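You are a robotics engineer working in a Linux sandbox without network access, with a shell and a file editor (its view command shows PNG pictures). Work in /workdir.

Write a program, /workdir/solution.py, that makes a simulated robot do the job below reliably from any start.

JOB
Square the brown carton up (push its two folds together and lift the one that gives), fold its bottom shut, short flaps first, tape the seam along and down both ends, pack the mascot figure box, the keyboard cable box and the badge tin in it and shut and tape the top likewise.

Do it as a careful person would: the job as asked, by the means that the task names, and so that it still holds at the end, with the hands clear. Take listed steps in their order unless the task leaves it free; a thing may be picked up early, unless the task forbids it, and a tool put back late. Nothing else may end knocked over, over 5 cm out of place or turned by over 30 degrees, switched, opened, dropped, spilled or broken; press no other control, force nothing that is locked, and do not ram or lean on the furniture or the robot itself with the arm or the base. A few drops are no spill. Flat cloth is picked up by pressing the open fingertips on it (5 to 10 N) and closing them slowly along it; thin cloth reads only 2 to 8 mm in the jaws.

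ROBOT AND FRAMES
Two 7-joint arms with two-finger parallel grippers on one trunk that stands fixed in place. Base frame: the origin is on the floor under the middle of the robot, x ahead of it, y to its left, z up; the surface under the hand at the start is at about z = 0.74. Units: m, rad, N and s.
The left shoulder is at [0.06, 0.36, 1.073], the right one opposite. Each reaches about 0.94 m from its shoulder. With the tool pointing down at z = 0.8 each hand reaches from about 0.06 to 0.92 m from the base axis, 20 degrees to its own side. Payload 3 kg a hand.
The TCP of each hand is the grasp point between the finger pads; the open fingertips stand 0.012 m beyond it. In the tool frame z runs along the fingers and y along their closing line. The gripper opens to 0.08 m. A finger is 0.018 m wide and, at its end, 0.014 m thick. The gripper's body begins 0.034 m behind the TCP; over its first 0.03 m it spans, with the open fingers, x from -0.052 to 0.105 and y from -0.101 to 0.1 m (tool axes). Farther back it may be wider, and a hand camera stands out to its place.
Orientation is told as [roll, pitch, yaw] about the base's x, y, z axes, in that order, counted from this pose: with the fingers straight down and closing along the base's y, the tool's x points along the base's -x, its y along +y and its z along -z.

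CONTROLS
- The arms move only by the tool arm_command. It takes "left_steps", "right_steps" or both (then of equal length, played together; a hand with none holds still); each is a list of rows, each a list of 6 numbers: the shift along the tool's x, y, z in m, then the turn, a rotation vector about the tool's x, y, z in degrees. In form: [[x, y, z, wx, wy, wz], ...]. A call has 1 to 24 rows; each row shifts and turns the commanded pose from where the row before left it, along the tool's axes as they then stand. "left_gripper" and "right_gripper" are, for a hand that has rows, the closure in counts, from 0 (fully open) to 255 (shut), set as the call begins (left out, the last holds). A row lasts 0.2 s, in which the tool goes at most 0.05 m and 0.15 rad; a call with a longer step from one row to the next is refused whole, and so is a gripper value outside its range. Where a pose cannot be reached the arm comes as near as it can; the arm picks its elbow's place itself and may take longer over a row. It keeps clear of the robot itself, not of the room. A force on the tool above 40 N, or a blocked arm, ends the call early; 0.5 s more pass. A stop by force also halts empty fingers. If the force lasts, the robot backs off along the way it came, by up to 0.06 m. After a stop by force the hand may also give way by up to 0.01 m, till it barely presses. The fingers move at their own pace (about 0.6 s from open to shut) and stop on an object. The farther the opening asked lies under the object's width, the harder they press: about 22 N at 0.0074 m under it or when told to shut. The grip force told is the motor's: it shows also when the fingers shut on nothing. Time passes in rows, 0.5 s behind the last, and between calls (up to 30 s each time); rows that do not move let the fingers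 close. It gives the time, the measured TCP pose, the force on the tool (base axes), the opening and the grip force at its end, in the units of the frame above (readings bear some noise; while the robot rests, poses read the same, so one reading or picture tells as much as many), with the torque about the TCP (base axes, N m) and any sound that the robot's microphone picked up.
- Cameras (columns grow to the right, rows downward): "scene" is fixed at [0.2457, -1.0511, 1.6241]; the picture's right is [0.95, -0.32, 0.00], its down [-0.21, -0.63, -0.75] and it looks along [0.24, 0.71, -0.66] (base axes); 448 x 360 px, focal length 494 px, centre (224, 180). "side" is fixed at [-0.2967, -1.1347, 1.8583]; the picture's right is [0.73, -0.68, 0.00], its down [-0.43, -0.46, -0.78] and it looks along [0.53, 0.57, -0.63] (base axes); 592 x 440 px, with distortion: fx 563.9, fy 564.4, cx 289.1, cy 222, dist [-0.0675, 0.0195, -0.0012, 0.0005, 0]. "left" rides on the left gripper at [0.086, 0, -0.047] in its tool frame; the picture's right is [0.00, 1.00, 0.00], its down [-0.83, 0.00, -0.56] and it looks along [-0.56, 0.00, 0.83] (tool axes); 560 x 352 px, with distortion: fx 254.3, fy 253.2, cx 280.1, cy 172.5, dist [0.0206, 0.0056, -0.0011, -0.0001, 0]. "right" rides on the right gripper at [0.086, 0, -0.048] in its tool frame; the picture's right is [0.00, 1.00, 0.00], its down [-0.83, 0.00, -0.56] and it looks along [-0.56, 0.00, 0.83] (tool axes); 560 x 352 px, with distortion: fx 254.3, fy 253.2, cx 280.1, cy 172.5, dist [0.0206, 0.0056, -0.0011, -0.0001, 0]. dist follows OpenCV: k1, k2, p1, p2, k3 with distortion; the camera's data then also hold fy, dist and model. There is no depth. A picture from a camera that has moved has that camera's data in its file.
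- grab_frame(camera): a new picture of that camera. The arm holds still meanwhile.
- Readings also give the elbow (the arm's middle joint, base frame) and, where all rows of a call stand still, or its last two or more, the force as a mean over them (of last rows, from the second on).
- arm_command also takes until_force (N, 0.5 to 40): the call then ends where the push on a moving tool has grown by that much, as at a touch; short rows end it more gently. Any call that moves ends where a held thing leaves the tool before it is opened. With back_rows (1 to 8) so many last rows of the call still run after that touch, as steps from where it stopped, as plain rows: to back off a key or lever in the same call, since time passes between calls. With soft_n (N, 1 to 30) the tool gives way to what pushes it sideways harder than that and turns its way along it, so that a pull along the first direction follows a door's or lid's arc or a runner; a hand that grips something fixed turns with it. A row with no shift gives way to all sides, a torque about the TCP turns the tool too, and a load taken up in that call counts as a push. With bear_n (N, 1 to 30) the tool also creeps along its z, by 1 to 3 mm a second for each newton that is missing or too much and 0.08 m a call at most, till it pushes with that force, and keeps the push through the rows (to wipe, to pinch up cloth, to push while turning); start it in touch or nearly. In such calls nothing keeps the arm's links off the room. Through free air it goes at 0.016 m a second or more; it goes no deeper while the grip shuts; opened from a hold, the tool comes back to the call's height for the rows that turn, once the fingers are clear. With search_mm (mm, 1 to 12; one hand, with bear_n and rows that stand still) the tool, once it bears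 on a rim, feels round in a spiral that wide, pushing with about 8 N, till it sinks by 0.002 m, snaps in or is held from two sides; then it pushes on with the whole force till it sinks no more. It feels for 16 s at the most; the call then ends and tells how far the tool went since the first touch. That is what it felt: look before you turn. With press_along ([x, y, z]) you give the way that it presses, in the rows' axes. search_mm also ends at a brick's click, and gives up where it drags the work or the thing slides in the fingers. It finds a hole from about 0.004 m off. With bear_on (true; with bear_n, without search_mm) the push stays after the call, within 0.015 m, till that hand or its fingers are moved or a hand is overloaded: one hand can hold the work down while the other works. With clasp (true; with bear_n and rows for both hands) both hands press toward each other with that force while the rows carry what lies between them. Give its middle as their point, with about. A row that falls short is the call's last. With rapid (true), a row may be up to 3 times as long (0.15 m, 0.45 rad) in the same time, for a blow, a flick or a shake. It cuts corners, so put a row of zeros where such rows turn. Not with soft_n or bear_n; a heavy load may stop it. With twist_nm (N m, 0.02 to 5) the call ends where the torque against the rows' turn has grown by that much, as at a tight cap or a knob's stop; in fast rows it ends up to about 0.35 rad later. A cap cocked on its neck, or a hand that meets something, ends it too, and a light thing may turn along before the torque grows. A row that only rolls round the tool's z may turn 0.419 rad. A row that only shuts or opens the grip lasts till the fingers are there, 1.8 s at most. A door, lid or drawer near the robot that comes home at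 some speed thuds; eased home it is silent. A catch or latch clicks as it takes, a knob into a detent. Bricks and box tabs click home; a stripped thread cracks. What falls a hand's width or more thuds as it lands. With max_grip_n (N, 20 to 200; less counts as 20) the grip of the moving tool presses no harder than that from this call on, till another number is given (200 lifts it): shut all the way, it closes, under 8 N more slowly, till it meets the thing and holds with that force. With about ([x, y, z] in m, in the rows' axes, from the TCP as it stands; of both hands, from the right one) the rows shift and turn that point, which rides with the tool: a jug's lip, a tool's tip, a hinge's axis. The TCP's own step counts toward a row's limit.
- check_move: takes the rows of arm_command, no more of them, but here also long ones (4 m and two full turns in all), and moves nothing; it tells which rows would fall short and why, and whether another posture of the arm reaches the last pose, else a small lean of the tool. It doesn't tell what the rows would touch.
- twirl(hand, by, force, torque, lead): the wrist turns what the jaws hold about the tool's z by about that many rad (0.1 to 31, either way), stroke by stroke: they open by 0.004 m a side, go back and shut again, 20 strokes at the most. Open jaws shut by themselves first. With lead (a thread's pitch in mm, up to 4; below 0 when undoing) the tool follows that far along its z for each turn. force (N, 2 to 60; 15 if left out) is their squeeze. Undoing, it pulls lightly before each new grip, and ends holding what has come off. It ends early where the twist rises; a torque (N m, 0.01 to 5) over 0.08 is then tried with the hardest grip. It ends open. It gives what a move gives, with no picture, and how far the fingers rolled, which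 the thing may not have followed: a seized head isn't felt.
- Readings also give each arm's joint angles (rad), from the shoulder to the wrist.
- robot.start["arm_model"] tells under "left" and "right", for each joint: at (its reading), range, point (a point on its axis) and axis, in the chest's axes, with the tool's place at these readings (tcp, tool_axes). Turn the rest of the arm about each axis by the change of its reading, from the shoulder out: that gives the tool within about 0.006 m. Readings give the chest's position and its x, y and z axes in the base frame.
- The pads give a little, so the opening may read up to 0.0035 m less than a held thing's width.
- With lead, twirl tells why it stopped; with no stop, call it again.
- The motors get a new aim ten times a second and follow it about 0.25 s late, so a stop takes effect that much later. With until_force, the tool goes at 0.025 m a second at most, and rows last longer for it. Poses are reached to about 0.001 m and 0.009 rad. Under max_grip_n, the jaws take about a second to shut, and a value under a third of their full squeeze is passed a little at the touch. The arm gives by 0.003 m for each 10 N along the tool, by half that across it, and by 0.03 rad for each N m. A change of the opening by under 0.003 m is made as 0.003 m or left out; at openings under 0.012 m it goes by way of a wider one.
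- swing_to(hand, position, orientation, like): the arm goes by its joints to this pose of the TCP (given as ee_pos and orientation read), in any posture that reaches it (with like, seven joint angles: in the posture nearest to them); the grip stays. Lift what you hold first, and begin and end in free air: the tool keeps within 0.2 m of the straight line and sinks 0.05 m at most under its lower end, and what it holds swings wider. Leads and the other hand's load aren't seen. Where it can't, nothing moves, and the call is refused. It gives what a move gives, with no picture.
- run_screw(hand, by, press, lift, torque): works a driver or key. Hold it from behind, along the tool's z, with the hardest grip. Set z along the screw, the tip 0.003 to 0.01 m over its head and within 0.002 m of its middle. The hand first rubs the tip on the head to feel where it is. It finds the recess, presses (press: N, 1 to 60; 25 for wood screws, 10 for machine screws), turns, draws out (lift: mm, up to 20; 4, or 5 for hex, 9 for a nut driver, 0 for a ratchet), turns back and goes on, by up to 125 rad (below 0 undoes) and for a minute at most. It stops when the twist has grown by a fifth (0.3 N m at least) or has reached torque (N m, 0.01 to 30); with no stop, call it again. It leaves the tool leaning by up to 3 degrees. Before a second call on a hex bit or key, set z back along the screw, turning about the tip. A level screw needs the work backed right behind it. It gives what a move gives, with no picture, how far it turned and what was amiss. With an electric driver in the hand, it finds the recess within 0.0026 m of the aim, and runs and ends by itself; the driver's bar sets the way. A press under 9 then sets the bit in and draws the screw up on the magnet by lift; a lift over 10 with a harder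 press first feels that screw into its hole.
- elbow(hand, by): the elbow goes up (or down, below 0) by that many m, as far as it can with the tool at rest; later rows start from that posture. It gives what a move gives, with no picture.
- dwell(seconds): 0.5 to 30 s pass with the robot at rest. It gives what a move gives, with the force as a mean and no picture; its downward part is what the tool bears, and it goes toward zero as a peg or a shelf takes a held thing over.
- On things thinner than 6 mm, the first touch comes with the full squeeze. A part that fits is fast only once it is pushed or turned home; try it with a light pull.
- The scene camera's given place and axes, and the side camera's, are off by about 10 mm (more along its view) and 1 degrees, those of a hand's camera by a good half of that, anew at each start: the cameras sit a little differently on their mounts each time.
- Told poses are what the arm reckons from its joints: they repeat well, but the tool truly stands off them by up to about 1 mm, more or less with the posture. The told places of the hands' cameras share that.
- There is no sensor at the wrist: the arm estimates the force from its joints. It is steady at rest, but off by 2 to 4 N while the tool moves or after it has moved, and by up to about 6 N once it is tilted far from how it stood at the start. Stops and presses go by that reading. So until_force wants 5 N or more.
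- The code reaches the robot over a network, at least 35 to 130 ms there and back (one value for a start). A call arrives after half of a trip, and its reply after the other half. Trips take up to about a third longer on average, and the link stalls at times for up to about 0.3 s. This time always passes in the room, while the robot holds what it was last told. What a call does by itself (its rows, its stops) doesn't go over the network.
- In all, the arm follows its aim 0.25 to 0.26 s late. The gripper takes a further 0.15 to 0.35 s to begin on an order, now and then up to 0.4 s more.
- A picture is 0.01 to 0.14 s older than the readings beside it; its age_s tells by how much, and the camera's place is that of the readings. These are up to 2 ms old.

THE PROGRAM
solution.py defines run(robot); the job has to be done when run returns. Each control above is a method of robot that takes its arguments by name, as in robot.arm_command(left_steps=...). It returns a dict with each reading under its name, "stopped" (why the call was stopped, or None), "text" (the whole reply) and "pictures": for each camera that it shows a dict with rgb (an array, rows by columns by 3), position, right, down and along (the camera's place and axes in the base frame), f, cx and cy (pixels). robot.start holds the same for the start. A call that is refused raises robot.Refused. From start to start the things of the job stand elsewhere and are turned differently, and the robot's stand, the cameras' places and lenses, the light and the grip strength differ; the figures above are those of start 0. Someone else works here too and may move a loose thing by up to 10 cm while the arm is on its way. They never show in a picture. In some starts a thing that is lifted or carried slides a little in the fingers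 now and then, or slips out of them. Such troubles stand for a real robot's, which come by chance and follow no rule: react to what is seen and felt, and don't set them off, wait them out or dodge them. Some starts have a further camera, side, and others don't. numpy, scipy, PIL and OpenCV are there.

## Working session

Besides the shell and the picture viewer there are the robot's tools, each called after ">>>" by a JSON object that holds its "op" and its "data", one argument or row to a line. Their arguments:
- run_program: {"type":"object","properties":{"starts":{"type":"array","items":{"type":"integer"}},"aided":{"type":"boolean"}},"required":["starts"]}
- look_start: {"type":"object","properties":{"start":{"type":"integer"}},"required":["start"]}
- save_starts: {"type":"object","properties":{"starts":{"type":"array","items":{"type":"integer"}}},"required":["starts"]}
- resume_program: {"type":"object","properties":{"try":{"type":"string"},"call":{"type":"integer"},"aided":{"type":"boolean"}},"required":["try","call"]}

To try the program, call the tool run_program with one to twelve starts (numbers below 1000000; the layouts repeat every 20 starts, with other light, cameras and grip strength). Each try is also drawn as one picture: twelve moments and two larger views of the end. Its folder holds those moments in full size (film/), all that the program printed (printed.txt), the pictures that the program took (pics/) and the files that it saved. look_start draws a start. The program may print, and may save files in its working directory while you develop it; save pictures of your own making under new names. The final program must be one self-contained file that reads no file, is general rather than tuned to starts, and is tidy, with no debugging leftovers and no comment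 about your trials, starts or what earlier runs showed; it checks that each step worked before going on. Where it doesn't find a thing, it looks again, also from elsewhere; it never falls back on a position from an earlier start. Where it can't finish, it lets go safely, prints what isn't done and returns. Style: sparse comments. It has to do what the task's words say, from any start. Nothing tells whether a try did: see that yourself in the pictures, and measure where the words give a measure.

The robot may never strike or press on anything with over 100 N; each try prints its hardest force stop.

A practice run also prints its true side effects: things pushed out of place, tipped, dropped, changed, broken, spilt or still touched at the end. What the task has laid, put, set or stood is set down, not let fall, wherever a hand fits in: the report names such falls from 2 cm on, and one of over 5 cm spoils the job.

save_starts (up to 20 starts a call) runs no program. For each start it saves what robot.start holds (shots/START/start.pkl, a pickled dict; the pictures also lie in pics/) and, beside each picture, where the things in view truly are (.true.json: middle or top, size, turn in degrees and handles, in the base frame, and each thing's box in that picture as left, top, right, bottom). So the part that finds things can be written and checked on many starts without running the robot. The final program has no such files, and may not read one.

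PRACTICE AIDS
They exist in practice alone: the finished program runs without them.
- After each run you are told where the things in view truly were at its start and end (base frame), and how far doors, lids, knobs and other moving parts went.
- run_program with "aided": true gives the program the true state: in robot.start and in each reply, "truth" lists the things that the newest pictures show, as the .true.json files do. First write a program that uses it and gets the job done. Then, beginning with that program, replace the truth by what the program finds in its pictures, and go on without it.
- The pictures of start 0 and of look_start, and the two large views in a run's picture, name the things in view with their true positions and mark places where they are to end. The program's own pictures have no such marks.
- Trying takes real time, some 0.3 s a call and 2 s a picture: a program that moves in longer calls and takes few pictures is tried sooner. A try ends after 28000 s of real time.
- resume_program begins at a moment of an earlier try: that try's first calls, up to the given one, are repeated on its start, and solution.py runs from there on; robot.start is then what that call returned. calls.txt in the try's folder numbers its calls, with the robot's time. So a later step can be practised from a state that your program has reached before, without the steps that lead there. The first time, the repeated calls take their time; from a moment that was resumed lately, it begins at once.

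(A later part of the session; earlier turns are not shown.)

```bash
cd /workdir && cat src/shapes.py && cat src/dev.py && cat exp/drop.py
```

```text
# ---------------------------------------------------------------- the things, and the hands' poses on them

HALF_LONG, HALF_WIDE, WALL, FLAP, BOARD = 0.105, 0.075, 0.101, 0.076, 0.0036
END, FACE = HALF_LONG + BOARD, HALF_WIDE + BOARD
HINGE = HALF_WIDE + BOARD / 2
RIM = {'bottom': 0.173, 'top': 0.099}
ITEMS = {'mascot figure box': (0.110, 0.052, 0.042), 'keyboard cable box': (0.100, 0.050, 0.032),
         'badge tin': (0.054, 0.054, 0.030)}
ITEM_COLOURS = dict(zip(ITEMS, ('purple', 'teal', 'red')))
TRAY = (0.150, 0.300, 0.006)
# in the frame of the lying tape gun: x toward its nose, z up from the table
ROLL, ROLLER, HANDLE = vec(0.035, 0.011, 0.03), vec(0.1415, -0.049, 0.029), vec(-0.038, -0.016, 0.036)
GUN_LEAN, HANDLE_WIDTH, TAPING_YAW = 26, 0.022, 123


class Place:
    """A spot on the table with a heading u (v is to the left of u), and what is known of the thing there."""

    def __init__(self, x, y, yaw, **traits):
        self.x, self.y, self.yaw = x, y, yaw
        self.__dict__.update(traits)
        self.u, self.v = heading(yaw), heading(yaw + 90)
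        self.spot = np.array([[x, y, yaw]], float)

    def at(self, u=0, v=0, z=0):
        return vec(self.x, self.y, TABLE + z) + u * self.u + v * self.v

    def moved(self, u=0, v=0, turn=0):
        return Place(*self.at(u, v)[:2], self.yaw + turn)

    def toward(self, other, k):
        return Place(self.x + k * (other.x - self.x), self.y + k * (other.y - self.y),
                     self.yaw + k * wrap(other.yaw - self.yaw))

    def gap(self, other, period=360):
        return np.hypot(self.x - other.x, self.y - other.y) + 0.002 * abs(wrap(self.yaw - other.yaw, period))


ORIGIN = Place(0, 0, 0)


CAMERA_AT = vec(0.086, 0, -0.0475)
CAMERA_AXES = np.column_stack([Y, unit(vec(-0.8264, 0, -0.563)), unit(vec(-0.563, 0, 0.8264))])


def viewing(eye, target, yaw):
    """Hand pose that puts its camera at eye, looking at target, the hand turned by yaw."""
    along = unit(target - eye)
    right = heading(yaw + 90)
    right = unit(right - along * (right @ along))
    R = np.column_stack([right, np.cross(along, right), along]) @ CAMERA_AXES.T
    return eye - R @ CAMERA_AT, R


def on_flat(spot, height):
    """Both hands upright, either side of a spot whose heading runs from the left hand to the right."""
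    return {h: touching(spot.at(-0.1 * s, 0, 2 * BOARD + height), Z, lean(-s * spot.u, 0)) for h, s in SIDE.items()}


def squeeze(flat, angle, rock, left_lean, right_lean, press):
    """Hands on the two folds of the carton, opened by angle and rocked onto its lower crease."""
    crease, u = flat.at(0.03, 0, 0.0033), flat.u
    press -= 0.0033 * min(1, angle / 60)
    left, right = lean(-u, left_lean), lean(u, right_lean)
    return {'left': (crease + 2 * HALF_LONG * (sin(rock) * Z - cos(rock) * u) + press * u
                     + left @ vec(0.009, 0, -0.011), left),
            'right': (crease + 2 * HALF_WIDE * (sin(angle - rock) * Z + cos(angle - rock) * u) - press * u
                      + right @ vec(0.009, 0, -0.0085), right)}


SQUEEZE = ((2, 0, 0, -12, 0.009), (12, 0, 0, -11, 0.009), (40, 0, 0, 0, 0.002), (60, 12, 5, 0, 0.001),
           (90, 32, 12, 0, 0), (128, 54, 27, 10, 0), (133, 52, 38, 25, 0), (135, 45.6, 50, 45, 0.003))


def upend(place, height, turn, spread=0):
    """Hands on the fully squeezed carton, its middle over the place and turned toward standing."""
    angle, rock, left_lean, right_lean, press = SQUEEZE[-1]
    middle = sum(p for p, _ in squeeze(place, *SQUEEZE[-1]).values()) / 2
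    ease = 250 * spread
    K = rot(-place.u, turn)
    hands = squeeze(place, angle, rock, left_lean - ease, right_lean - ease, press - spread)
    return {h: (place.at(z=height) + K @ (p - middle), K @ R) for h, (p, R) in hands.items()}


def over_near_flap(box, rim, above=0):
    return box.at(0, HINGE, rim + FLAP - 0.014 + above), lean(box.u, 0)


def on_short_flaps(box, rim, inward, height):
    """One open finger of each hand on a short flap."""
    hands = {}
    for h, s in SIDE.items():
        R = rot(box.v, 10 * s) @ frame(-Z, y=box.u)
        hands[h] = box.at(s * (0.107 - inward), 0, rim + height) - R @ vec(0, -s * 0.04, TIP), R
    return hands


def across_short_flaps(box, rim, height):
    return touching(box.at(0, 0.03, rim + height), Z, lean(box.v, 0))


def pinching_long_flap(box, rim, hand, angle, back=0):
    """The left hand takes the far flap, the right hand the near one, each from its own end."""
    s = SIDE[hand]
    K = rot(box.u, -s * angle)
    return box.at(0, -s * HINGE, rim + 0.004) + K @ (0.062 * Z + s * (0.093 + back) * box.u), K @ lean(s * box.u, 72, -1)


def on_long_flaps(box, rim, angle, above=0):
    """Shut fingers of the left hand on the outer face of the far flap, of the right hand on the near one."""
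    out = HINGE + 0.012 - 0.052 * sin(angle)
    return {h: touching(box.at(0.055 * s, -s * out, rim + 0.006 + 0.052 * cos(angle) + above), Z, lean(s * box.u, 22))
            for h, s in SIDE.items()}


def on_seam(box, rim, along, height):
    return touching(box.at(along, 0, rim + 0.006 + height), Z, lean(box.u, 13))


def at_walls(place, half, rim, slant, gap, height=0):
    """Open fingers against two opposite walls, half from the middle along the place's heading."""
    return {h: touching(place.at(s * (half + gap), 0, rim - 0.028 + height), s * place.u, lean(s * place.u, slant))
            for h, s in SIDE.items()}


def compose(a, b):
    return a[0] + a[1] @ b[0], a[1] @ b[1]


def on_handle(angle, slid=vec(0, 0, 0), sag=0):
    """Pose of the hand in the frame of the tape gun."""
    return HANDLE + slid, rot(Z, -sag) @ lean(-X, angle, -1)


def gun_resting(gun, above=0, tipped=0):
    """Pose of the tape gun: on its plate, standing on its roll and its tail (tipped by 90) or on its hub (180)."""
    R = rot(heading(gun.yaw + 21.7), -tipped) @ rot(Z, gun.yaw)
    return gun.at(z=above + 0.0508 * sin(tipped) + 0.029 * abs(cos(tipped))) - 0.029 * R[:, 2], R


def rolling(box, along, height, tilt):
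    """Pose of the tape gun with its roller over the seam's line and its handle tilted toward the travel."""
    R = rot(Z, box.yaw + 90) @ rot(X, tilt) @ rot(Y, 90)
    return box.at(along, 0, RIM[box.up] + 0.006 + height) - R @ ROLLER, R


def clasp(place, height, roll, left_gap, right_gap):
    """Fingertips on both end walls: the left pair turns the carton, the right tip is its pivot."""
    point, u = place.at(z=height), place.u
    pivot = lean(rot(Z, 8) @ -u, 77, -1)
    corner = vec(0.009, 0.008 * np.sign(pivot[:, 1] @ u), TIP)
    return {'left': touching(point + (END + left_gap) * u, u, rot(u, roll) @ lean(u, 77, -1)),
            'right': (point - (END + right_gap) * u - pivot @ corner, pivot)}


def on_item(item, slant, depth, yaw):
    toward = heading(yaw)
    return item.at(z=item.base + item.size[2] - depth) + (item.size[0] / 2 - 0.008) * toward * (slant > 0), lean(toward, slant)


def in_box(box, tilt, along, height):
    """The near flap passes between the hand and its camera."""
    return box.at(along, HINGE - 0.038, height), rot(-box.v, tilt) @ rot(box.u, 18) @ frame(-Z, y=box.u)


# ---------------------------------------------------------------- room on the table

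def lattice(low, high, step=0.02):
    axes = [np.linspace(a, b, 1 + int(np.ceil((b - a) / step))) for a, b in zip(low, high)]
    return np.stack(np.meshgrid(*axes), -1).reshape(-1, len(axes))


HAND_POINTS = np.vstack([lattice(*corners) for corners in (
    ((-0.009, -0.04, -0.034), (0.009, 0.04, TIP)), ((-0.022, -0.1, -0.034), (0.022, 0.1, -0.034)),
    ((-0.03, -0.1, -0.1), (0.03, 0.1, -0.046)),
    ((-0.052, -0.017, -0.08), (-0.04, 0.017, -0.042)), ((0.072, -0.02, -0.075), (0.108, 0.02, -0.042)),
    ((-0.04, -0.04, -0.3), (0.04, 0.04, -0.11)))])


def hand_points(*poses):
    poses = [q for pose in poses for q in (pose.values() if isinstance(pose, dict) else [pose])]
    return np.vstack([p + HAND_POINTS @ R.T for p, R in poses])


def outline(half_u, half_v):
    points = lattice((-half_u, -half_v, TABLE + 0.003), (half_u, half_v, TABLE + 0.003))
    return points[(np.abs(points[:, :2]) > vec(half_u, half_v) - 0.001).any(1)]


def underside(*clouds):
    points = np.vstack(clouds)
    points = points[np.argsort(points[:, 2])]
    return points[np.unique(np.round(points[:, :2] / 0.012), axis=0, return_index=True)[1]]


def solid(place, size, base=0, radius=0, tilt=0):
    R = np.column_stack([place.u, place.v, Z]) @ rot(X, tilt)
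    return place.at(z=base) + R[:, 2] * size[2] / 2, R, vec(*size) / 2 - vec(radius, radius, 0), radius


def gun_solids(gun):
    return [solid(gun.moved(-0.088, -0.016), (0.13, 0.02, 0.044)), solid(gun.moved(*ROLL[:2]), (0.108, 0.108, 0.055), radius=0.054),
            solid(gun.moved(0.11, -0.035), (0.09, 0.055, 0.056))]


def leaflet_solid(foot):
    return solid(foot.moved(0, 0.002), (0.42, 0.004, 0.285), tilt=-20)


def item_solid(name, item):
    return solid(item, item.size, item.base, item.size[0] / 2 if 'tin' in name else 0)


def distance(points, solids):
    least = np.full(points.shape[:-1], 1.0, np.float32)
    for centre, R, half, radius in solids:
        q = np.abs((points - centre.astype(np.float32)) @ R.astype(np.float32)) - half.astype(np.float32)
        side = np.hypot(np.maximum(q[..., 0], 0), np.maximum(q[..., 1], 0)) + np.minimum(q[..., :2].max(-1), 0) - radius
        least = np.minimum(least, np.hypot(np.maximum(side, 0), np.maximum(q[..., 2], 0))
                           + np.minimum(np.maximum(side, q[..., 2]), 0))
    return least


def spread(points, spots):
    """Points given about the origin, as they lie at each spot (x, y, yaw)."""
    c, s = cos(spots[:, 2:]), sin(spots[:, 2:])
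    x, y, z = points.T
    return np.stack(np.broadcast_arrays(spots[:, :1] + c * x - s * y, spots[:, 1:2] + s * x + c * y, z), -1)


def room(shape, spots, solids):
    parts = np.array_split(spots, 1 + len(spots) // 200)
    return np.concatenate([distance(spread(shape, part).astype(np.float32), solids).min(1) for part in parts])


def leeway(moments, spots=ORIGIN.spot):
    """How far the wrists stay from being too near to, or too far from, their shoulders."""
    spans = []
    for h, (p, R) in [hand for moment in moments for hand in moment.items()]:
        tcp, wrist = spread(np.array([p, p - 0.207 * R[:, 2]]), spots).transpose(1, 0, 2)
        axis, arm = (tcp - wrist) / 0.207, wrist - SHOULDER[h]
        spans.append(np.hypot((arm * axis).sum(1), np.linalg.norm(np.cross(arm, axis), axis=1) - 0.088))
    return np.minimum(np.min(spans, 0) - 0.24, 0.7 - np.max(spans, 0))


def in_reach(moments, spots):
    margins = leeway(moments, spots)
    return spots[margins >= min(0, margins.max())]


# ================================================================ DEV ONLY
import json, pickle, base64, traceback
np.set_printoptions(precision=3, suppress=True, linewidth=170)
TRUTH, JOB = {}, []
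_log, _rows, _notes, _looks = (open(f, 'w') for f in ('truth.jsonl', 'rows.jsonl', 'notes.txt', 'looks.jsonl'))
def _take(o, name='', n=0, w=0):
    tr = o.get('truth')
    if isinstance(tr, dict): tr = tr.get('things', tr)
    for t in tr or []: TRUTH[t['name']] = dict(t, k=n)
    if name == 'grab_frame': _log.write(json.dumps({'k': n, 'things': tr, 'w': w}) + '\n'); _log.flush()
_call = Arms.call
def _dev_call(self, name, **args):
    q0 = {h: list(self.now[h + '_joint angles']) for h in HANDS}; t0 = self.now['t']
    self.n = getattr(self, 'n', 0) + 1
    o = _call(self, name, **args); _take(o, name, self.n, self.width(args['camera']) if 'camera' in args else 0)
    if name in ('arm_command', 'swing_to'):
        _rows.write(json.dumps([self.n, name, args, q0, {h: list(o[h + '_joint angles']) for h in HANDS}, o['t'] - t0, [str(v) for k, v in o.items() if 'reach' in k]]) + '\n'); _rows.flush()
        if any('reach' in k for k in o) or o['stopped'] and 'until_force' not in args: note('STOP', o['stopped'], [k + str(v) for k, v in o.items() if 'reach' in k])
        if any(k in str(o.get('heard', '')) for k in ('thud', 'crack')): note('HEARD', o['heard'])
    return o
Arms.call = _dev_call
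def cart():
    s = ' '.join(f"{n[13:].replace(' flap','').replace(' bottom','B').replace(' top','T').replace(' wall','W')}={t['now']:.0f}" for n, t in sorted(TRUTH.items()) if 'now' in t and n.startswith('brown'))
    c = TRUTH.get('brown carton', {})
    return f"C{c.get('centre')} {c.get('yaw')} {c.get('tilt')} {s}" if c else ''
def note(tag, *a):
    A = JOB[0].arms
    f = lambda x: f'({x.x:.3f},{x.y:.3f},{x.yaw:.0f})' if isinstance(x, Place) else f'{x:.3f}' if isinstance(x, (float, np.floating)) else str(x.round(1)) if isinstance(x, np.ndarray) else str(x)
    if tag in ('SPOT', 'LATE') and TRUTH: a = a + (true_error(a[0] if tag == 'SPOT' else None, a[tag == 'SPOT']),)
    if tag == 'SPOT' and a[0] == 'tape gun' and TRUTH: t = TRUTH['red tape gun']; a = a + (getattr(a[1], 'tipped', ''), getattr(a[1], 'share', ''), 'true', t['centre'], t['yaw'], t['tilt'])
    if tag == 'HOLD' and TRUTH: a = (a[0], a[1] and np.r_[a[1][0], a[1][1] * 1000], 'true', true_hold(A))
    s = f"{getattr(A, 'n', 0)} {tag} " + ' '.join(map(f, a))
    _notes.write(f"{s} | t={A.now['t']:.0f} F{A.force('left').round()}{A.force('right').round()} {cart()} q" + ' '.join(str(vec(*A.now[h + '_joint angles']).round(1)) for h in HANDS) + '\n'); _notes.flush()
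def true_box(up):
    c = TRUTH['brown carton']; a = heading(c['yaw']); n = np.cross(Z, a) * (1 if up == 'bottom' else -1)
    w = [TRUTH.get(f'brown carton {k} wall') for k in ('left', 'right', 'back')]
    al = max((x for x in w[:2] if x), key=lambda x: x['k'])['now']
    return Place(*(vec(*c['centre']) + 0.0767 * sin(al) * n + 0.075 * cos(al) * a)[:2], c['yaw'])
def true_error(what, p):
    try:
        up = getattr(p, 'up', None)
        if up in RIM: t = true_box(up)
        elif up == 'flat':
            t = max((TRUTH.get(n, {'k': -1}) for n in ('brown carton inside', 'brown carton')), key=lambda t: t['k'])
            t = Place(*t['top'][:2], t['yaw']).moved(.075, .045) if 'top' in t else Place(*t['centre'][:2], t['yaw']).moved(.075)
        else:
            t = min((TRUTH[n] for n in ('red tape gun', *ITEMS) if n in TRUTH), key=lambda t: np.hypot(t['centre'][0] - p.x, t['centre'][1] - p.y))
            t = Place(*t['centre'][:2], t['yaw'])
        if getattr(p, 'tipped', 0): p = Place(p.x, p.y, p.yaw + 21.7 * p.tipped / 90)
        d = p.at() - t.at()
        return f'err {d @ p.u * 1000:.0f},{d @ p.v * 1000:.0f},{wrap(p.yaw - t.yaw, 180):.1f}'
    except Exception as e: return '?'
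def true_hold(A):
    t = TRUTH['red tape gun']; p, R = A.pose('right'); H, R0 = on_handle(GUN_LEAN)
    c = R0 @ R.T @ (vec(*t['centre']) - p); want = vec(0, 0, .029) - H
    Q = Rotation.from_rotvec(np.cross(unit(want), unit(c))).as_rotvec(degrees=True)
    return vec(GUN_LEAN + Q[1], Q[2], (np.linalg.norm(want) - np.linalg.norm(c)) * 1000)
_spot, _moved = Job.spot, Job.moved_to
def _dump(kind, near, found, n0):
    P = lambda p: p and {k: np.asarray(v).tolist() for k, v in p.__dict__.items() if k not in ('u', 'v', 'spot')}
    _looks.write(json.dumps([kind, n0, JOB[0].arms.n, P(near), P(found)]) + '\n'); _looks.flush(); return found
def spot(self, what, near, *a): n0 = self.arms.n; return _dump(what, near, _spot(self, what, near, *a), n0)
def moved_to(self, near, *a): n0 = self.arms.n; return _dump('late', near, _moved(self, near, *a), n0)
Job.spot, Job.moved_to = spot, moved_to
def freeze(x):
    if isinstance(x, Place): return ('PLACE', dict(x.__dict__))
    if isinstance(x, dict): return {k: freeze(v) for k, v in x.items() if k not in ('arms', 'views')}
    return type(x)(map(freeze, x)) if type(x) in (list, tuple) else x
def thaw(x):
    if type(x) is tuple and len(x) == 2 and isinstance(x[0], str) and x[0] == 'PLACE':
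        p = Place(0, 0, 0); p.__dict__.update(x[1]); return p
    if isinstance(x, dict): return {k: thaw(v) for k, v in x.items()}
    return type(x)(map(thaw, x)) if type(x) in (list, tuple) else x
NAMES = 'survey square foldB tapeB flip masc keyb badg foldT tapeT park'.split()
def run(robot):
    J = Job(robot); JOB.append(J); A = J.arms; first, last = 0, len(NAMES)
    if 'RESUME' in globals():
        name, A.n, A.aim, job, truth = thaw(pickle.loads(base64.b64decode(RESUME)))
        J.__dict__.update(job); TRUTH.update(truth); first = NAMES.index(name)
    else: _take(robot.start); A.n = 0
    if globals().get('UNTIL'): last = NAMES.index(UNTIL) + 1
    for tag, (name, step) in list(zip(NAMES, J.steps()))[first:last]:
        pickle.dump(freeze((tag, A.n, A.aim, J.__dict__, TRUTH)), open(f'state_{tag}.pkl', 'wb')); note('====', tag)
        if not J.attempt(name, step): return print('NOT DONE', tag)
    print('Done')
# fault injection: the right hand opens after a random number of free-air rows of carrying the gun
import random, sys
UNTIL = globals().get('UNTIL', 'tapeB'); LEFT = [3]; ROWS = [None]; RND = []; FREE = [False]
_c2, _mv, _mh = Arms.call, Arms.move, Job.measure_hold
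def mv(self, step=0.045, *a, **k):
    FREE[0] = step >= 0.02 and sys._getframe(1).f_code.co_name in ('tape_right_end', 'roll', 'lay_strip', 'return_gun') and 'until_force' not in k
    try: return _mv(self, step, *a, **k)
    finally: FREE[0] = False
def dropping(self, name, **args):
    if name == 'arm_command' and 'right_steps' in args and ROWS[0] is not None and FREE[0] and self.holds('right', HANDLE_WIDTH):
        n = len(args['right_steps'])
        if n >= ROWS[0]:
            args['right_steps'] = args['right_steps'][:max(1, ROWS[0])]; args.pop('left_steps', None); ROWS[0] = None; LEFT[0] -= 1
            _c2(self, name, **args); still = [[0.] * 6]
            _c2(self, name, right_steps=still * 9, right_gripper=counts(.036)); o = dict(_c2(self, name, right_steps=still * 4, right_gripper=255))
            note('DROPPED', self.pose('right')[0] * 1000, self.width('right')); o['stopped'] = 'the held thing left the tool'; return o
        ROWS[0] -= n
    return _c2(self, name, **args)
def mh(self, sag=0):
    if not RND: RND.append(random.Random(int(self.gun.x * 1e7)))
    if sys._getframe(1).f_code.co_name == 'take_gun' and LEFT[0]:
        ROWS[0] = RND[0].choice([RND[0].randint(6, 24), RND[0].randint(24, 38), RND[0].randint(24, 38), RND[0].randint(38, 60)]); note('DROP AT', ROWS[0])
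    return _mh(self, sag)
Arms.call, Arms.move, Job.measure_hold = dropping, mv, mh
```

```bash
cd /workdir && cat src/view.py src/sight.py
```

```text
# ---------------------------------------------------------------- pictures

# ranges of log(red / green) and log(blue / green), counted from the table top's
COLOURS = {'brown': ((0.035, 0.62), (-1.2, 0.05)), 'red': ((0.36, 3), (-0.12, 0.6)), 'purple': ((-0.2, 0.4), (0.5, 3)),
           'teal': ((-3, -0.4), (0, 1)), 'plain': ((-0.3, -0.07), (0.12, 0.48)), 'orange': ((0.16, 0.7), (-1.5, -0.16))}


class View:
    """An undistorted picture from a hand's camera."""

    def __init__(self, hand, picture, opening=0.08):
        self.hand = hand
        self.focal, self.centre = vec(picture['f'], picture.get('fy', picture['f'])), vec(picture['cx'], picture['cy'])
        lens = np.array([[self.focal[0], 0, self.centre[0]], [0, self.focal[1], self.centre[1]], [0, 0, 1]])
        self.size = picture['rgb'].shape[1::-1]
        maps = cv2.initUndistortRectifyMap(lens, vec(*picture.get('dist', (0, 0, 0, 0))), None, lens, self.size, cv2.CV_32FC1)
        self.rgb = cv2.remap(np.ascontiguousarray(picture['rgb']), *maps, cv2.INTER_CUBIC, borderMode=cv2.BORDER_REPLICATE)
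        self.smooth = cv2.GaussianBlur(self.rgb.astype(np.float32), (0, 0), 0.8)
        logs = np.log(cv2.GaussianBlur(self.smooth, (0, 0), 0.8) + 4)
        self.tint = logs[..., ::2] - logs[..., 1:2]
        axes = np.column_stack([picture[k] for k in ('right', 'down', 'along')])
        self.told = self.eye, self.axes = vec(*picture['position']), Rotation.from_matrix(axes).as_matrix()
        rays = self.rays(np.stack(np.meshgrid(*map(np.arange, self.size)), -1))
        free = (rays[..., 1] < 0.29) | (np.abs(rays[..., 0]) < 5.1 * opening - 0.12)
        self.free = np.pad(free[4:-4, 4:-4], 4).astype(np.float32)

    def rays(self, pixels):
        return np.concatenate([(pixels - self.centre) / self.focal, np.ones_like(pixels[..., :1])], -1)

    def mounted(self, error):
        return self.told[0] + self.told[1] @ error[3:], self.told[1] @ Rotation.from_rotvec(error[:3]).as_matrix()

    def correct(self, error, table_tint):
        self.eye, self.axes = self.mounted(error)
        self.tint -= table_tint
        return self

    def project(self, points):
        q = (points - self.eye) @ self.axes
        return q[..., :2] / np.maximum(q[..., 2:], 1e-3) * self.focal + self.centre

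    def sees(self, points, faces=()):
        """Which points are in the picture, clear of the fingers and not behind one of the faces."""
        seen = sample(self.free, self.project(points)) > 0.99
        for corner, a, b in faces:
            normal, sight = np.cross(a, b), points - self.eye
            k = (corner - self.eye) @ normal / (sight @ normal + 1e-12)
            on = (self.eye + k[:, None] * sight - corner) @ np.linalg.pinv([a, b])
            seen &= ~((k < 0.985) & (np.abs(on - 0.5) < 0.5).all(1))
        return seen

    def mask(self, colour):
        low, high = np.transpose(COLOURS[colour])
        return ((self.tint > low) & (self.tint < high)).all(-1).astype(np.float32)

    def likeness(self, colour):
        """Highest on the borders of what has the colour, and lower within it."""
        mask = cv2.GaussianBlur(self.mask(colour), (0, 0), 2.2)
        return (0.4 * mask + 4.4 * np.hypot(*np.gradient(mask))) * self.free

    def edges_near(self, points, tangents, reach):
        """For each point of a line: the picture's normal, the best edge along it, and whether there is one."""
        pixels = self.project(points)
        along = self.project(points + 0.002 * tangents) - pixels
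        along /= np.linalg.norm(along, axis=1, keepdims=True) + 1e-9
        normal, steps = along[:, ::-1] * (-1, 1), np.arange(-reach - 2, reach + 3)
        strip = pixels[:, None] + steps[:, None] * normal[:, None]
        profile = np.mean([sample(self.smooth, strip + k * along[:, None]) for k in (-3, -1.5, 0, 1.5, 3)], 0)
        slope = (profile[:, 2:] - profile[:, :-2]) / (profile[:, 2:] + profile[:, :-2] + 30)
        strength = np.hypot(slope.mean(-1), 5 * slope.std(-1))
        before, here, after = strength[:, :-2], strength[:, 1:-1], strength[:, 2:]
        peak = (here >= before) & (here > after) & (here > 0.02)
        offsets = steps[2:-2] + (after - before) / np.maximum(4 * here - 2 * before - 2 * after, 1e-6)
        best = np.argmax(peak * np.sqrt(np.minimum(here, 0.12)) * np.exp(-0.7 * (steps[2:-2] / reach) ** 2), 1)
        rows = np.arange(len(points))
        return normal, pixels + offsets[rows, best, None] * normal, peak[rows, best]


def sample(image, pixels):
    flat = np.clip(pixels, -9, 9999).astype(np.float32).reshape(len(pixels), -1, 2)
    return cv2.remap(image, flat, None, cv2.INTER_LINEAR).reshape(pixels.shape[:-1] + image.shape[2:])


def mount_errors(views):
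    """How each hand's camera truly sits, from the features that the views share."""
    sift, found = cv2.SIFT_create(2000, contrastThreshold=0.012, enable_precise_upscale=True), []
    for view in views:
        grey = cv2.cvtColor(view.rgb, cv2.COLOR_RGB2GRAY)
        keys, marks = sift.detectAndCompute(cv2.convertScaleAbs(grey, alpha=130 / np.median(grey)), view.free.astype(np.uint8))
        found.append((view.rays(cv2.KeyPoint_convert(keys)), marks))
    pairs = [(i, j, found[i][0][a.queryIdx], found[j][0][a.trainIdx]) for i in range(len(views)) for j in range(i)
             for a, b in cv2.BFMatcher().knnMatch(found[i][1], found[j][1], k=2) if a.distance < 0.75 * b.distance]
    i, j, first, second = map(np.array, zip(*pairs))

    def misses(x):
        eyes, axes = map(np.array, zip(*[v.mounted(x.reshape(2, 6)[HANDS.index(v.hand)]) for v in views]))
        a, b, base = np.einsum('nij,nj->ni', axes[i], first), np.einsum('nij,nj->ni', axes[j], second), eyes[i] - eyes[j]
        na, nb = np.cross(base, a), np.cross(base, b)
        return views[0].focal[0] * (na * b).sum(1) / np.sqrt((na * na + nb * nb).sum(1))

    x = np.zeros(12)
    for scale in (4, 1.5, 0.5):
        x = least_squares(lambda x: np.r_[misses(x), x / 0.03], x, loss='cauchy', f_scale=scale, x_scale=0.01).x
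    return dict(zip(HANDS, x.reshape(2, 6)))


def table_tint(views):
    points = lattice((0.42, -0.65, TABLE), (0.8, 0.45, TABLE), 0.01)
    tints = np.vstack([sample(view.tint, view.project(points))[view.sees(points)] for view in views])
    crowd = (np.abs(tints[::50, None] - tints[::5]) < 0.025).all(2).sum(1)
    return np.median(tints[(np.abs(tints - tints[::50][np.argmax(crowd)]) < 0.035).all(1)], 0)


# ---------------------------------------------------------------- wire models: lines, and faces that may hide them

def loop(corners):
    return list(zip(corners, [*corners[1:], corners[0]]))


def circle(centre, radius):
    return loop([centre + radius * 1.003 * heading(a) for a in range(0, 360, 10)])


def block(size, base=0, middle=vec(0, 0, 0)):
    foot = [middle + vec(su * size[0] / 2, sv * size[1] / 2, base) for su, sv in ((1, 1), (-1, 1), (-1, -1), (1, -1))]
    up = size[2] * Z
    return (loop(foot) + loop([p + up for p in foot]) + [(p, p + up) for p in foot],
            [(p, q - p, up) for p, q in loop(foot)] + [(foot[0] + up, foot[1] - foot[0], foot[3] - foot[0])])


def flat_model():
    quarter = np.array([(0.181, 0, 0), (0.181, 0.05, 0), (0.1775, 0.051, 0), (0.1775, 0.1262, 0), (0, 0.1262, 0)]) + 0.008 * Z
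    return [(quarter[k] * (u, v, 1), quarter[k + 1] * (u, v, 1)) for k in (0, 2, 3) for u in (1, -1) for v in (1, -1)], []


def gun_model(tipped, red_only=False):
    def ring(radius):
        return circle(vec(*ROLL[:2], 0.005), radius)[2:16] if tipped == 180 else circle(vec(*ROLL[:2], 0.054), radius)

    handle, faces = block((0.128, 0.02, 0.028), 0.014, vec(-0.0885, -0.016, 0))
    plate = loop([vec(x, y, 1) / 1000 for x, y in ((-37.5, 23.5), (68, 24), (148, -45), (142, -55), (100, -45), (-37.5, -33))])
    lines = ring(0.037) + {0: handle[4:8], 90: handle[2::4] + handle[9:11], 180: handle[:3]}[tipped]
    lines += [] if red_only else ring(0.0535) + {0: [], 90: plate[3:5], 180: plate}[tipped]
    p, R = gun_resting(ORIGIN, -TABLE, tipped)
    faces = np.array(faces + block((0.088, 0.088, 0.044), 0.007, ROLL * (1, 1, 0))[1]) @ R.T
    faces[:, 0] += p
    return p + np.array(lines) @ R.T, faces


def item_model(name, size, base):
    return (circle((base + size[2]) * Z, size[0] / 2), []) if 'tin' in name else block(size, base)


def leaflet_model():
    up = rot(X, -20) @ Z * 0.16
    left, right = vec(-0.21, 0, 0.001), vec(0.21, 0, 0.001)
    return [(left, right), (left, left + up), (right, right + up)], []


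def carton_model(rim, skew, *angles):
    """Four lines for each flap (the short ones first), then the walls' lines."""
    lines, faces = [], []
    for side, angle in zip((X, -X, Y, -Y), angles):
        long = abs(side[1])
        hinge = side * (HINGE if long else END - BOARD / 2) + (rim + 0.004 * long) * Z
        half, out = np.cross(Z, side) * (END - 0.002 if long else HALF_WIDE - 0.002), FLAP * (cos(angle) * Z - sin(angle) * side)
        lines += loop([hinge - half, hinge + half, hinge + out + half, hinge + out - half])
        faces.append((hinge - half, 2 * half, out))
    walls = block((2 * END - 0.002, 2 * FACE - 0.002, rim + 0.003), 0.001)
    shear = np.array([X, heading(90 + skew), Z])
    return np.array(lines + walls[0][:4] + walls[0][8:]) @ shear, np.array(faces + walls[1][:4]) @ shear


def tipped_model():
    """The open carton lying on a long wall, its shut end at the origin and its flaps along v."""
    lines, faces = (part @ rot(X, -90).T for part in carton_model(RIM['top'], 0, 0, 0, 0, 0))
    faces[:, 0] += FACE * Z
    return lines[showing((0, 0, 0, 0))] + FACE * Z, faces


def showing(angles):
    """Numbers of the carton model's lines that show as edges."""
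    shut = min(angles[2:]) > 78
    return [4 * k + line for k, angle in enumerate(angles) for line in range(4)
            if not (line == 0 and angle < 25 or shut and (k < 2 or line == 2))] + list(range(16, 24))


def placed(model, x, y, yaw):
    lines, faces = (np.reshape(part, (-1, n, 3)) @ rot(Z, yaw).T for part, n in zip(model, (2, 3)))
    faces[:, 0] += (x, y, TABLE)
    return lines + (x, y, TABLE), faces


def stations(lines, spacing):
    """Evenly spaced stations on the lines: the line of each and how far along it."""
    ends = np.r_[0, np.cumsum(np.linalg.norm(lines[:, 1] - lines[:, 0], axis=1))]
    at = np.interp(np.arange(spacing / 2, ends[-1], spacing), ends, np.arange(len(ends)))
    return at.astype(int), at[:, None] % 1


def points_on(lines, index, part):
    return lines[index, 0] * (1 - part) + lines[index, 1] * part


def sweep(views, colour, model, near, span, yaws, rival=0.85, step=0.005):
    """The few places within span of near at which the model's level lines best match the colour's borders."""
    lines = np.array(model[0])
    lines = lines[np.abs(lines[:, 0, 2] - lines[:, 1, 2]) < 0.9 * np.linalg.norm(lines[:, 0] - lines[:, 1], axis=1)]
    points = points_on(lines, *stations(lines, np.ptp(lines) / 14))
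    levels = np.round(points[:, 2] / 0.008).astype(int)
    margin, n = int(np.linalg.norm(points[:, :2], axis=1).max() / step) + 2, 2 * int(span / step) + 1
    axis = (np.arange(n + 2 * margin) - margin - n // 2) * step
    grid = near.at() + axis[:, None, None] * X + axis[:, None] * Y
    images = [np.dstack([view.likeness(colour), view.free]) for view in views]
    maps = {k: sum(sample(image, view.project(grid + points[levels == k, 2].mean() * Z)) for view, image in zip(views, images))
            for k in set(levels)}
    found = []
    for yaw in yaws:
        cells = np.round((points @ rot(Z, yaw).T)[:, :2] / step).astype(int) + margin
        total = sum(maps[k][i:i + n, j:j + n] for k, (i, j) in zip(levels, cells))
        score = total[..., 0] / (total[..., 1] + 0.15 * len(points) * len(views))
        i, j = np.unravel_index(np.argmax(score), score.shape)
        found.append((score[i, j], Place(*grid[margin + i, margin + j, :2], yaw)))
    best = []
    for score, place in sorted(found, key=lambda f: -f[0]):
        if score > rival * max(s for s, _ in found) and all(place.gap(other) > 0.025 for other in best):
            best.append(place)
    return best[:3]


def support(views, lines, faces, spacing=0.008):
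    """How many of the stations in view lie on an edge of the pictures, and how many are in view."""
    index, part = stations(lines, spacing)
    points, tangents, counted = points_on(lines, index, part), directions(lines)[index], np.zeros(2)
    for view in views:
        seen = view.sees(points, faces)
        if seen.any():
            _, edges, found = view.edges_near(points[seen], tangents[seen], 2)
            counted += (found * np.exp(-((edges - view.project(points[seen])) ** 2).sum(1) / 8)).sum(), seen.sum()
    return counted


def directions(lines):
    spans = lines[:, 1] - lines[:, 0]
    return spans / np.linalg.norm(spans, axis=1, keepdims=True)


def fit(views, build, start, doubt, reaches=(7, 4, 2, 2)):
    """Moves the model that build makes of its numbers onto the pictures' edges; gives the numbers and the share that matches."""
    x = start = vec(*start)
    index, part = stations(build(*x)[0], 0.008)
    for reach in reaches:
        lines, faces = build(*x)
        points, tangents, matches = points_on(lines, index, part), directions(lines)[index], []
        for view in views:
            seen = np.flatnonzero(view.sees(points, faces))
            if len(seen):
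                normals, edges, found = view.edges_near(points[seen], tangents[seen], reach)
                matches.append((view, seen[found], normals[found], edges[found]))

        def misses(x):
            points = points_on(build(*x)[0], index, part)
            off = np.concatenate([[]] + [((view.project(points[k]) - edges) * normals).sum(1) for view, k, normals, edges in matches])
            return np.r_[(x - start) / doubt, 0.5 * off / (1 + (off / (0.6 + 0.25 * reach)) ** 2) ** 0.35]

        x = least_squares(misses, x, x_scale=doubt, max_nfev=8).x
    hits, seen = support(views, *build(*x))
    return x, hits / (seen + 5)


# ---------------------------------------------------------------- finding things

# angles of the short and of the long flaps from upright
STATES = {'open': (0, 0), 'shorts': (61, 0), 'ajar': (86, 44), 'shut': (90, 90)}
MIDDLE, WHOLE_TABLE, NEARBY = Place(0.55, -0.12, 0), 0.55, 0.13
MATCH = 0.6


def locate(views, colour, model, near, span, yaws):
    """The best place for a rigid model, with the share of it that matches there."""
    seeds = sweep(views, colour, model, near, span, yaws) + [near] * (span <= NEARBY)
    fits = [fit(views, lambda *x: placed(model, *x), seed.spot[0], (0.02, 0.02, 10)) for seed in seeds]
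    x, share = max(fits, key=lambda f: f[1], default=(near.spot[0], 0))
    note('share', colour, share)
    return Place(*x, share=share)


def if_sure(place, least=MATCH):
    return place if place.share > least else None


def brightness(views, points):
    seen = np.array([view.sees(points) for view in views])
    values = np.array([sample(view.smooth, view.project(points)).sum(1) for view in views])
    return (values * seen).sum(0) / np.maximum(seen.sum(0), 1e-6)


def find_table_edge(views):
    xs = np.arange(0.21, 0.5, 0.005)
    light = vec(*[np.median(brightness(views, lattice((x, -0.5, TABLE), (x, 0.3, TABLE), 0.01))) for x in xs])
    return xs[np.argmax(light[4:] - light[:-4])] + 0.025


def find_leaflet(views):
    return if_sure(locate(views, 'plain', leaflet_model(), MIDDLE.moved(0.2), 0.35, range(-130, -49, 4)))


def find_tray(views):
    return if_sure(locate(views, 'plain', block(TRAY), MIDDLE.moved(0, 0.25), 0.35, range(0, 180, 5)))


def find_flat(views, near, span):
    """The heading of the flat carton runs from the fold that is nearer to the slits in its upper layer."""
    def slits(yaw):
        flat = Place(found.x, found.y, yaw)
        return min(brightness(views, np.array([flat.at(u, v, 0.01) for v in (-0.11, -0.09, -0.07, 0.07, 0.09, 0.11)])).mean()
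                   for u in np.arange(-0.038, -0.021, 0.002))

    found = locate(views, 'brown', flat_model(), near, span, range(0, 180, 4))
    yaw = min((wrap(found.yaw + k + 90) - 90 for k in (0, 180)), key=slits)
    return if_sure(Place(found.x, found.y, yaw, share=found.share, up='flat'), 0.5)


def find_gun(views, near, span):
    """After a fall the tape gun may rest in any of its three ways."""
    def trial(tipped, seed):
        x, share = fit(views, lambda *x: placed(gun_model(tipped), *x), seed.spot[0], (0.02, 0.02, 10))
        p, R = gun_resting(Place(*x), 0, tipped)
        handle = p + lattice((-0.12, -0.016, 0.029), (-0.05, -0.016, 0.029), 0.005) @ R.T
        red = max((sample(view.mask('red'), view.project(handle)) * view.sees(handle)).mean() for view in views)
        note('share', tipped, share, red)
        return Place(*x, share=share * min(1, 0.4 + red), tipped=tipped)

    found = [trial(0, near)]
    for tipped in (0, 90, 180):
        if max(gun.share for gun in found) < 0.8:
            seeds = sweep(views, 'red', gun_model(tipped, True), near, max(span, 0.3), range(-180, 180, 5), 0.7)
            found += [trial(tipped, seed) for seed in seeds]
    return if_sure(max(found, key=lambda gun: gun.share), MATCH if span < WHOLE_TABLE else 0.4)


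def find_hold(view, hand):
    """Lean of the hand on the tape gun's handle and how far it has slid there, from the dark ring round the hub."""
    hub, radii = vec(*ROLL[:2], 0.054), np.arange(0.02, 0.054, 0.0002)
    p, R = on_handle(GUN_LEAN + 2)
    points = hub + radii[:, None, None] * np.array([heading(a) for a in range(0, 360, 4)])
    pixels = view.project(hand[0] + (points - p) @ R @ hand[1].T)
    light = cv2.blur(sample(view.smooth, pixels).sum(-1), (1, 5)) + 10
    dark = light[10:-10] / np.minimum(light[:-20], light[20:])
    spokes = np.flatnonzero(dark.min(0) < 0.75)
    rays = view.rays(pixels[10 + dark.argmin(0)[spokes], spokes]) @ view.axes.T

    def misses(x):
        p, R = on_handle(x[0], x[1:])
        eye, sights = p + R @ hand[1].T @ (view.eye - hand[0]), rays @ hand[1] @ R.T
        off = (np.linalg.norm(eye + sights * (hub[2] - eye[2]) / sights[:, 2:] - hub, axis=1) - 0.037) / 0.0005
        return np.r_[(x - (GUN_LEAN + 2, 0, 0, 0)) / (8, 0.01, 0.005, 0.001), off / (1 + off ** 2) ** 0.35]

    best = least_squares(misses, vec(GUN_LEAN + 2, 0, 0, 0), x_scale=(1, 0.001, 0.001, 0.001))
    note('ring', best.x * (1, 1e3, 1e3, 1e3), (np.abs(best.fun[4:]) < 0.8).sum(), len(spokes))
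    return (best.x[0], best.x[1:] * (1, 0, 1)) if (np.abs(best.fun[4:]) < 0.8).sum() > 30 else None


def find_item(views, near, span, name, tray):
    """The place has the size as the thing lies and the height of its foot."""
    a, b, c = ITEMS[name]
    for size in [(a, b, c)] if 'tin' in name else [(a, b, c), (a, c, b)]:
        base, place = TRAY[2], near
        for width in (span, 0.02):
            place = locate(views, ITEM_COLOURS[name], item_model(name, size, base), place, width,
                           [0] if 'tin' in name else range(0, 180, 6))
            base = TRAY[2] * (not tray or distance(place.at(z=0.003), [solid(tray, TRAY)]) < 0.005)
        if if_sure(place):
            return Place(place.x, place.y, place.yaw * ('tin' not in name), size=size, base=base)
    return None


def shows_inside(colour, views, box):
    """Whether something of the colour is seen through the carton's mouth."""
    mouth = lattice((-0.1, -0.07, RIM['top']), (0.1, 0.07, RIM['top']), 0.003) @ rot(Z, box.yaw).T + box.at()
    area = max((sample(view.mask(colour), view.project(mouth)) * view.sees(mouth)).sum() for view in views) * 0.003 ** 2
    note('inside', colour, area * 1e6)
    return area > 0.0002


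def flap_angle(views, x, rim, k):
    """Tries one flap at all angles."""
    def score(angle):
        lines, faces = placed(carton_model(rim, *x[3:4 + k], angle, *x[5 + k:]), *x[:3])
        hits, seen = support(views, lines[4 * k + 1:4 * k + 4:1 + (angle > 78 and k > 1)], faces)
        facing = max(abs(unit(np.cross(*faces[k, 1:])) @ unit(view.eye - faces[k, 0])) for view in views)
        return (hits + 4) / (seen + 16) * min(1, 0.7 + 3 * facing) - 0.002 * abs(angle - x[4 + k])

    return max(range(-6, 93, 3), key=score)


def fit_box(views, rim, x, *reaches):
    shown = showing(x[4:])

    def build(x, y, yaw, *shape):
        lines, faces = placed(carton_model(rim, *shape), x, y, yaw)
        return lines[shown], faces

    return fit(views, build, x, (0.02, 0.02, 10, 4 if x[4] < 25 else 0.3, 2, 2, 2, 2), *reaches)


def find_standing(views, near, span, end, state):
    """The place has the angles of the flaps: the short ones at +u and -u, then the long ones at +v and -v."""
    rim, fits = RIM[end], [(np.zeros(8), 0)]
    for name in sorted(STATES, key=lambda name: name != state):
        angles = np.repeat(STATES[name], 2)
        model = carton_model(rim, 0, *angles)[0][showing(angles)], []
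        for seed in sweep(views, 'brown', model, near, span, range(0, 180, 4))[:2]:
            fits.append(fit_box(views, rim, (*seed.spot[0], 0, *angles)))
            x = fits[-1][0].copy()
            for k in (2, 3, 0, 1):
                x[4 + k] = flap_angle(views, x, rim, k) if k > 1 or max(x[6:]) < 25 else 88
            fits.append(fit_box(views, rim, (*x[:3], x[3] * (x[4] < 25), *x[4:]), (4, 2, 2)))
        x, share = max(fits, key=lambda f: f[1])
        if share > MATCH + 0.1:
            break
    note('share', end, share, x[3:])
    return if_sure(Place(*x[:3], share=share, up=end, flaps=x[4:]))


def find_carton(views, near, span, ways, state):
    """Each way that it may rest is 'flat', 'side', or the end that is up."""
    best = None
    for up in ways:
        if up == 'flat':
            found = find_flat(views, near, span)
        elif up == 'side':
            found = if_sure(locate(views, 'brown', tipped_model(), near, span + 0.05, range(40, 141, 4)))
        else:
            found = find_standing(views, near, span, up, state)
        if found and (not best or found.share > best.share):
            best = Place(found.x, found.y, found.yaw, share=found.share, up=up, flaps=getattr(found, 'flaps', None))
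        if best and best.share > MATCH + 0.1:
            break
    return best


def shows_tape(views, box):
    """Whether tape runs from down the carton's right end wall to beyond the middle of the seam."""
    top = RIM[box.up] + 0.007
    faces = placed(block((2 * END, 2 * FACE, top)), *box.spot[0])[1]

    def share(path):
        points = np.array([box.at(u, v, z) for u, z in path for v in (-0.008, 0.008)])
        return np.max([view.sees(points, faces) * sample(view.mask('orange'), view.project(points)) for view in views], 0).mean()

    seam, wall = share([(u, top) for u in np.arange(-0.102, 0.01, 0.002)]), share([(-END, top - z) for z in np.arange(0.01, 0.045, 0.002)])
    note('tape', seam, wall)
    return seam > 0.94 and wall > 0.8
```

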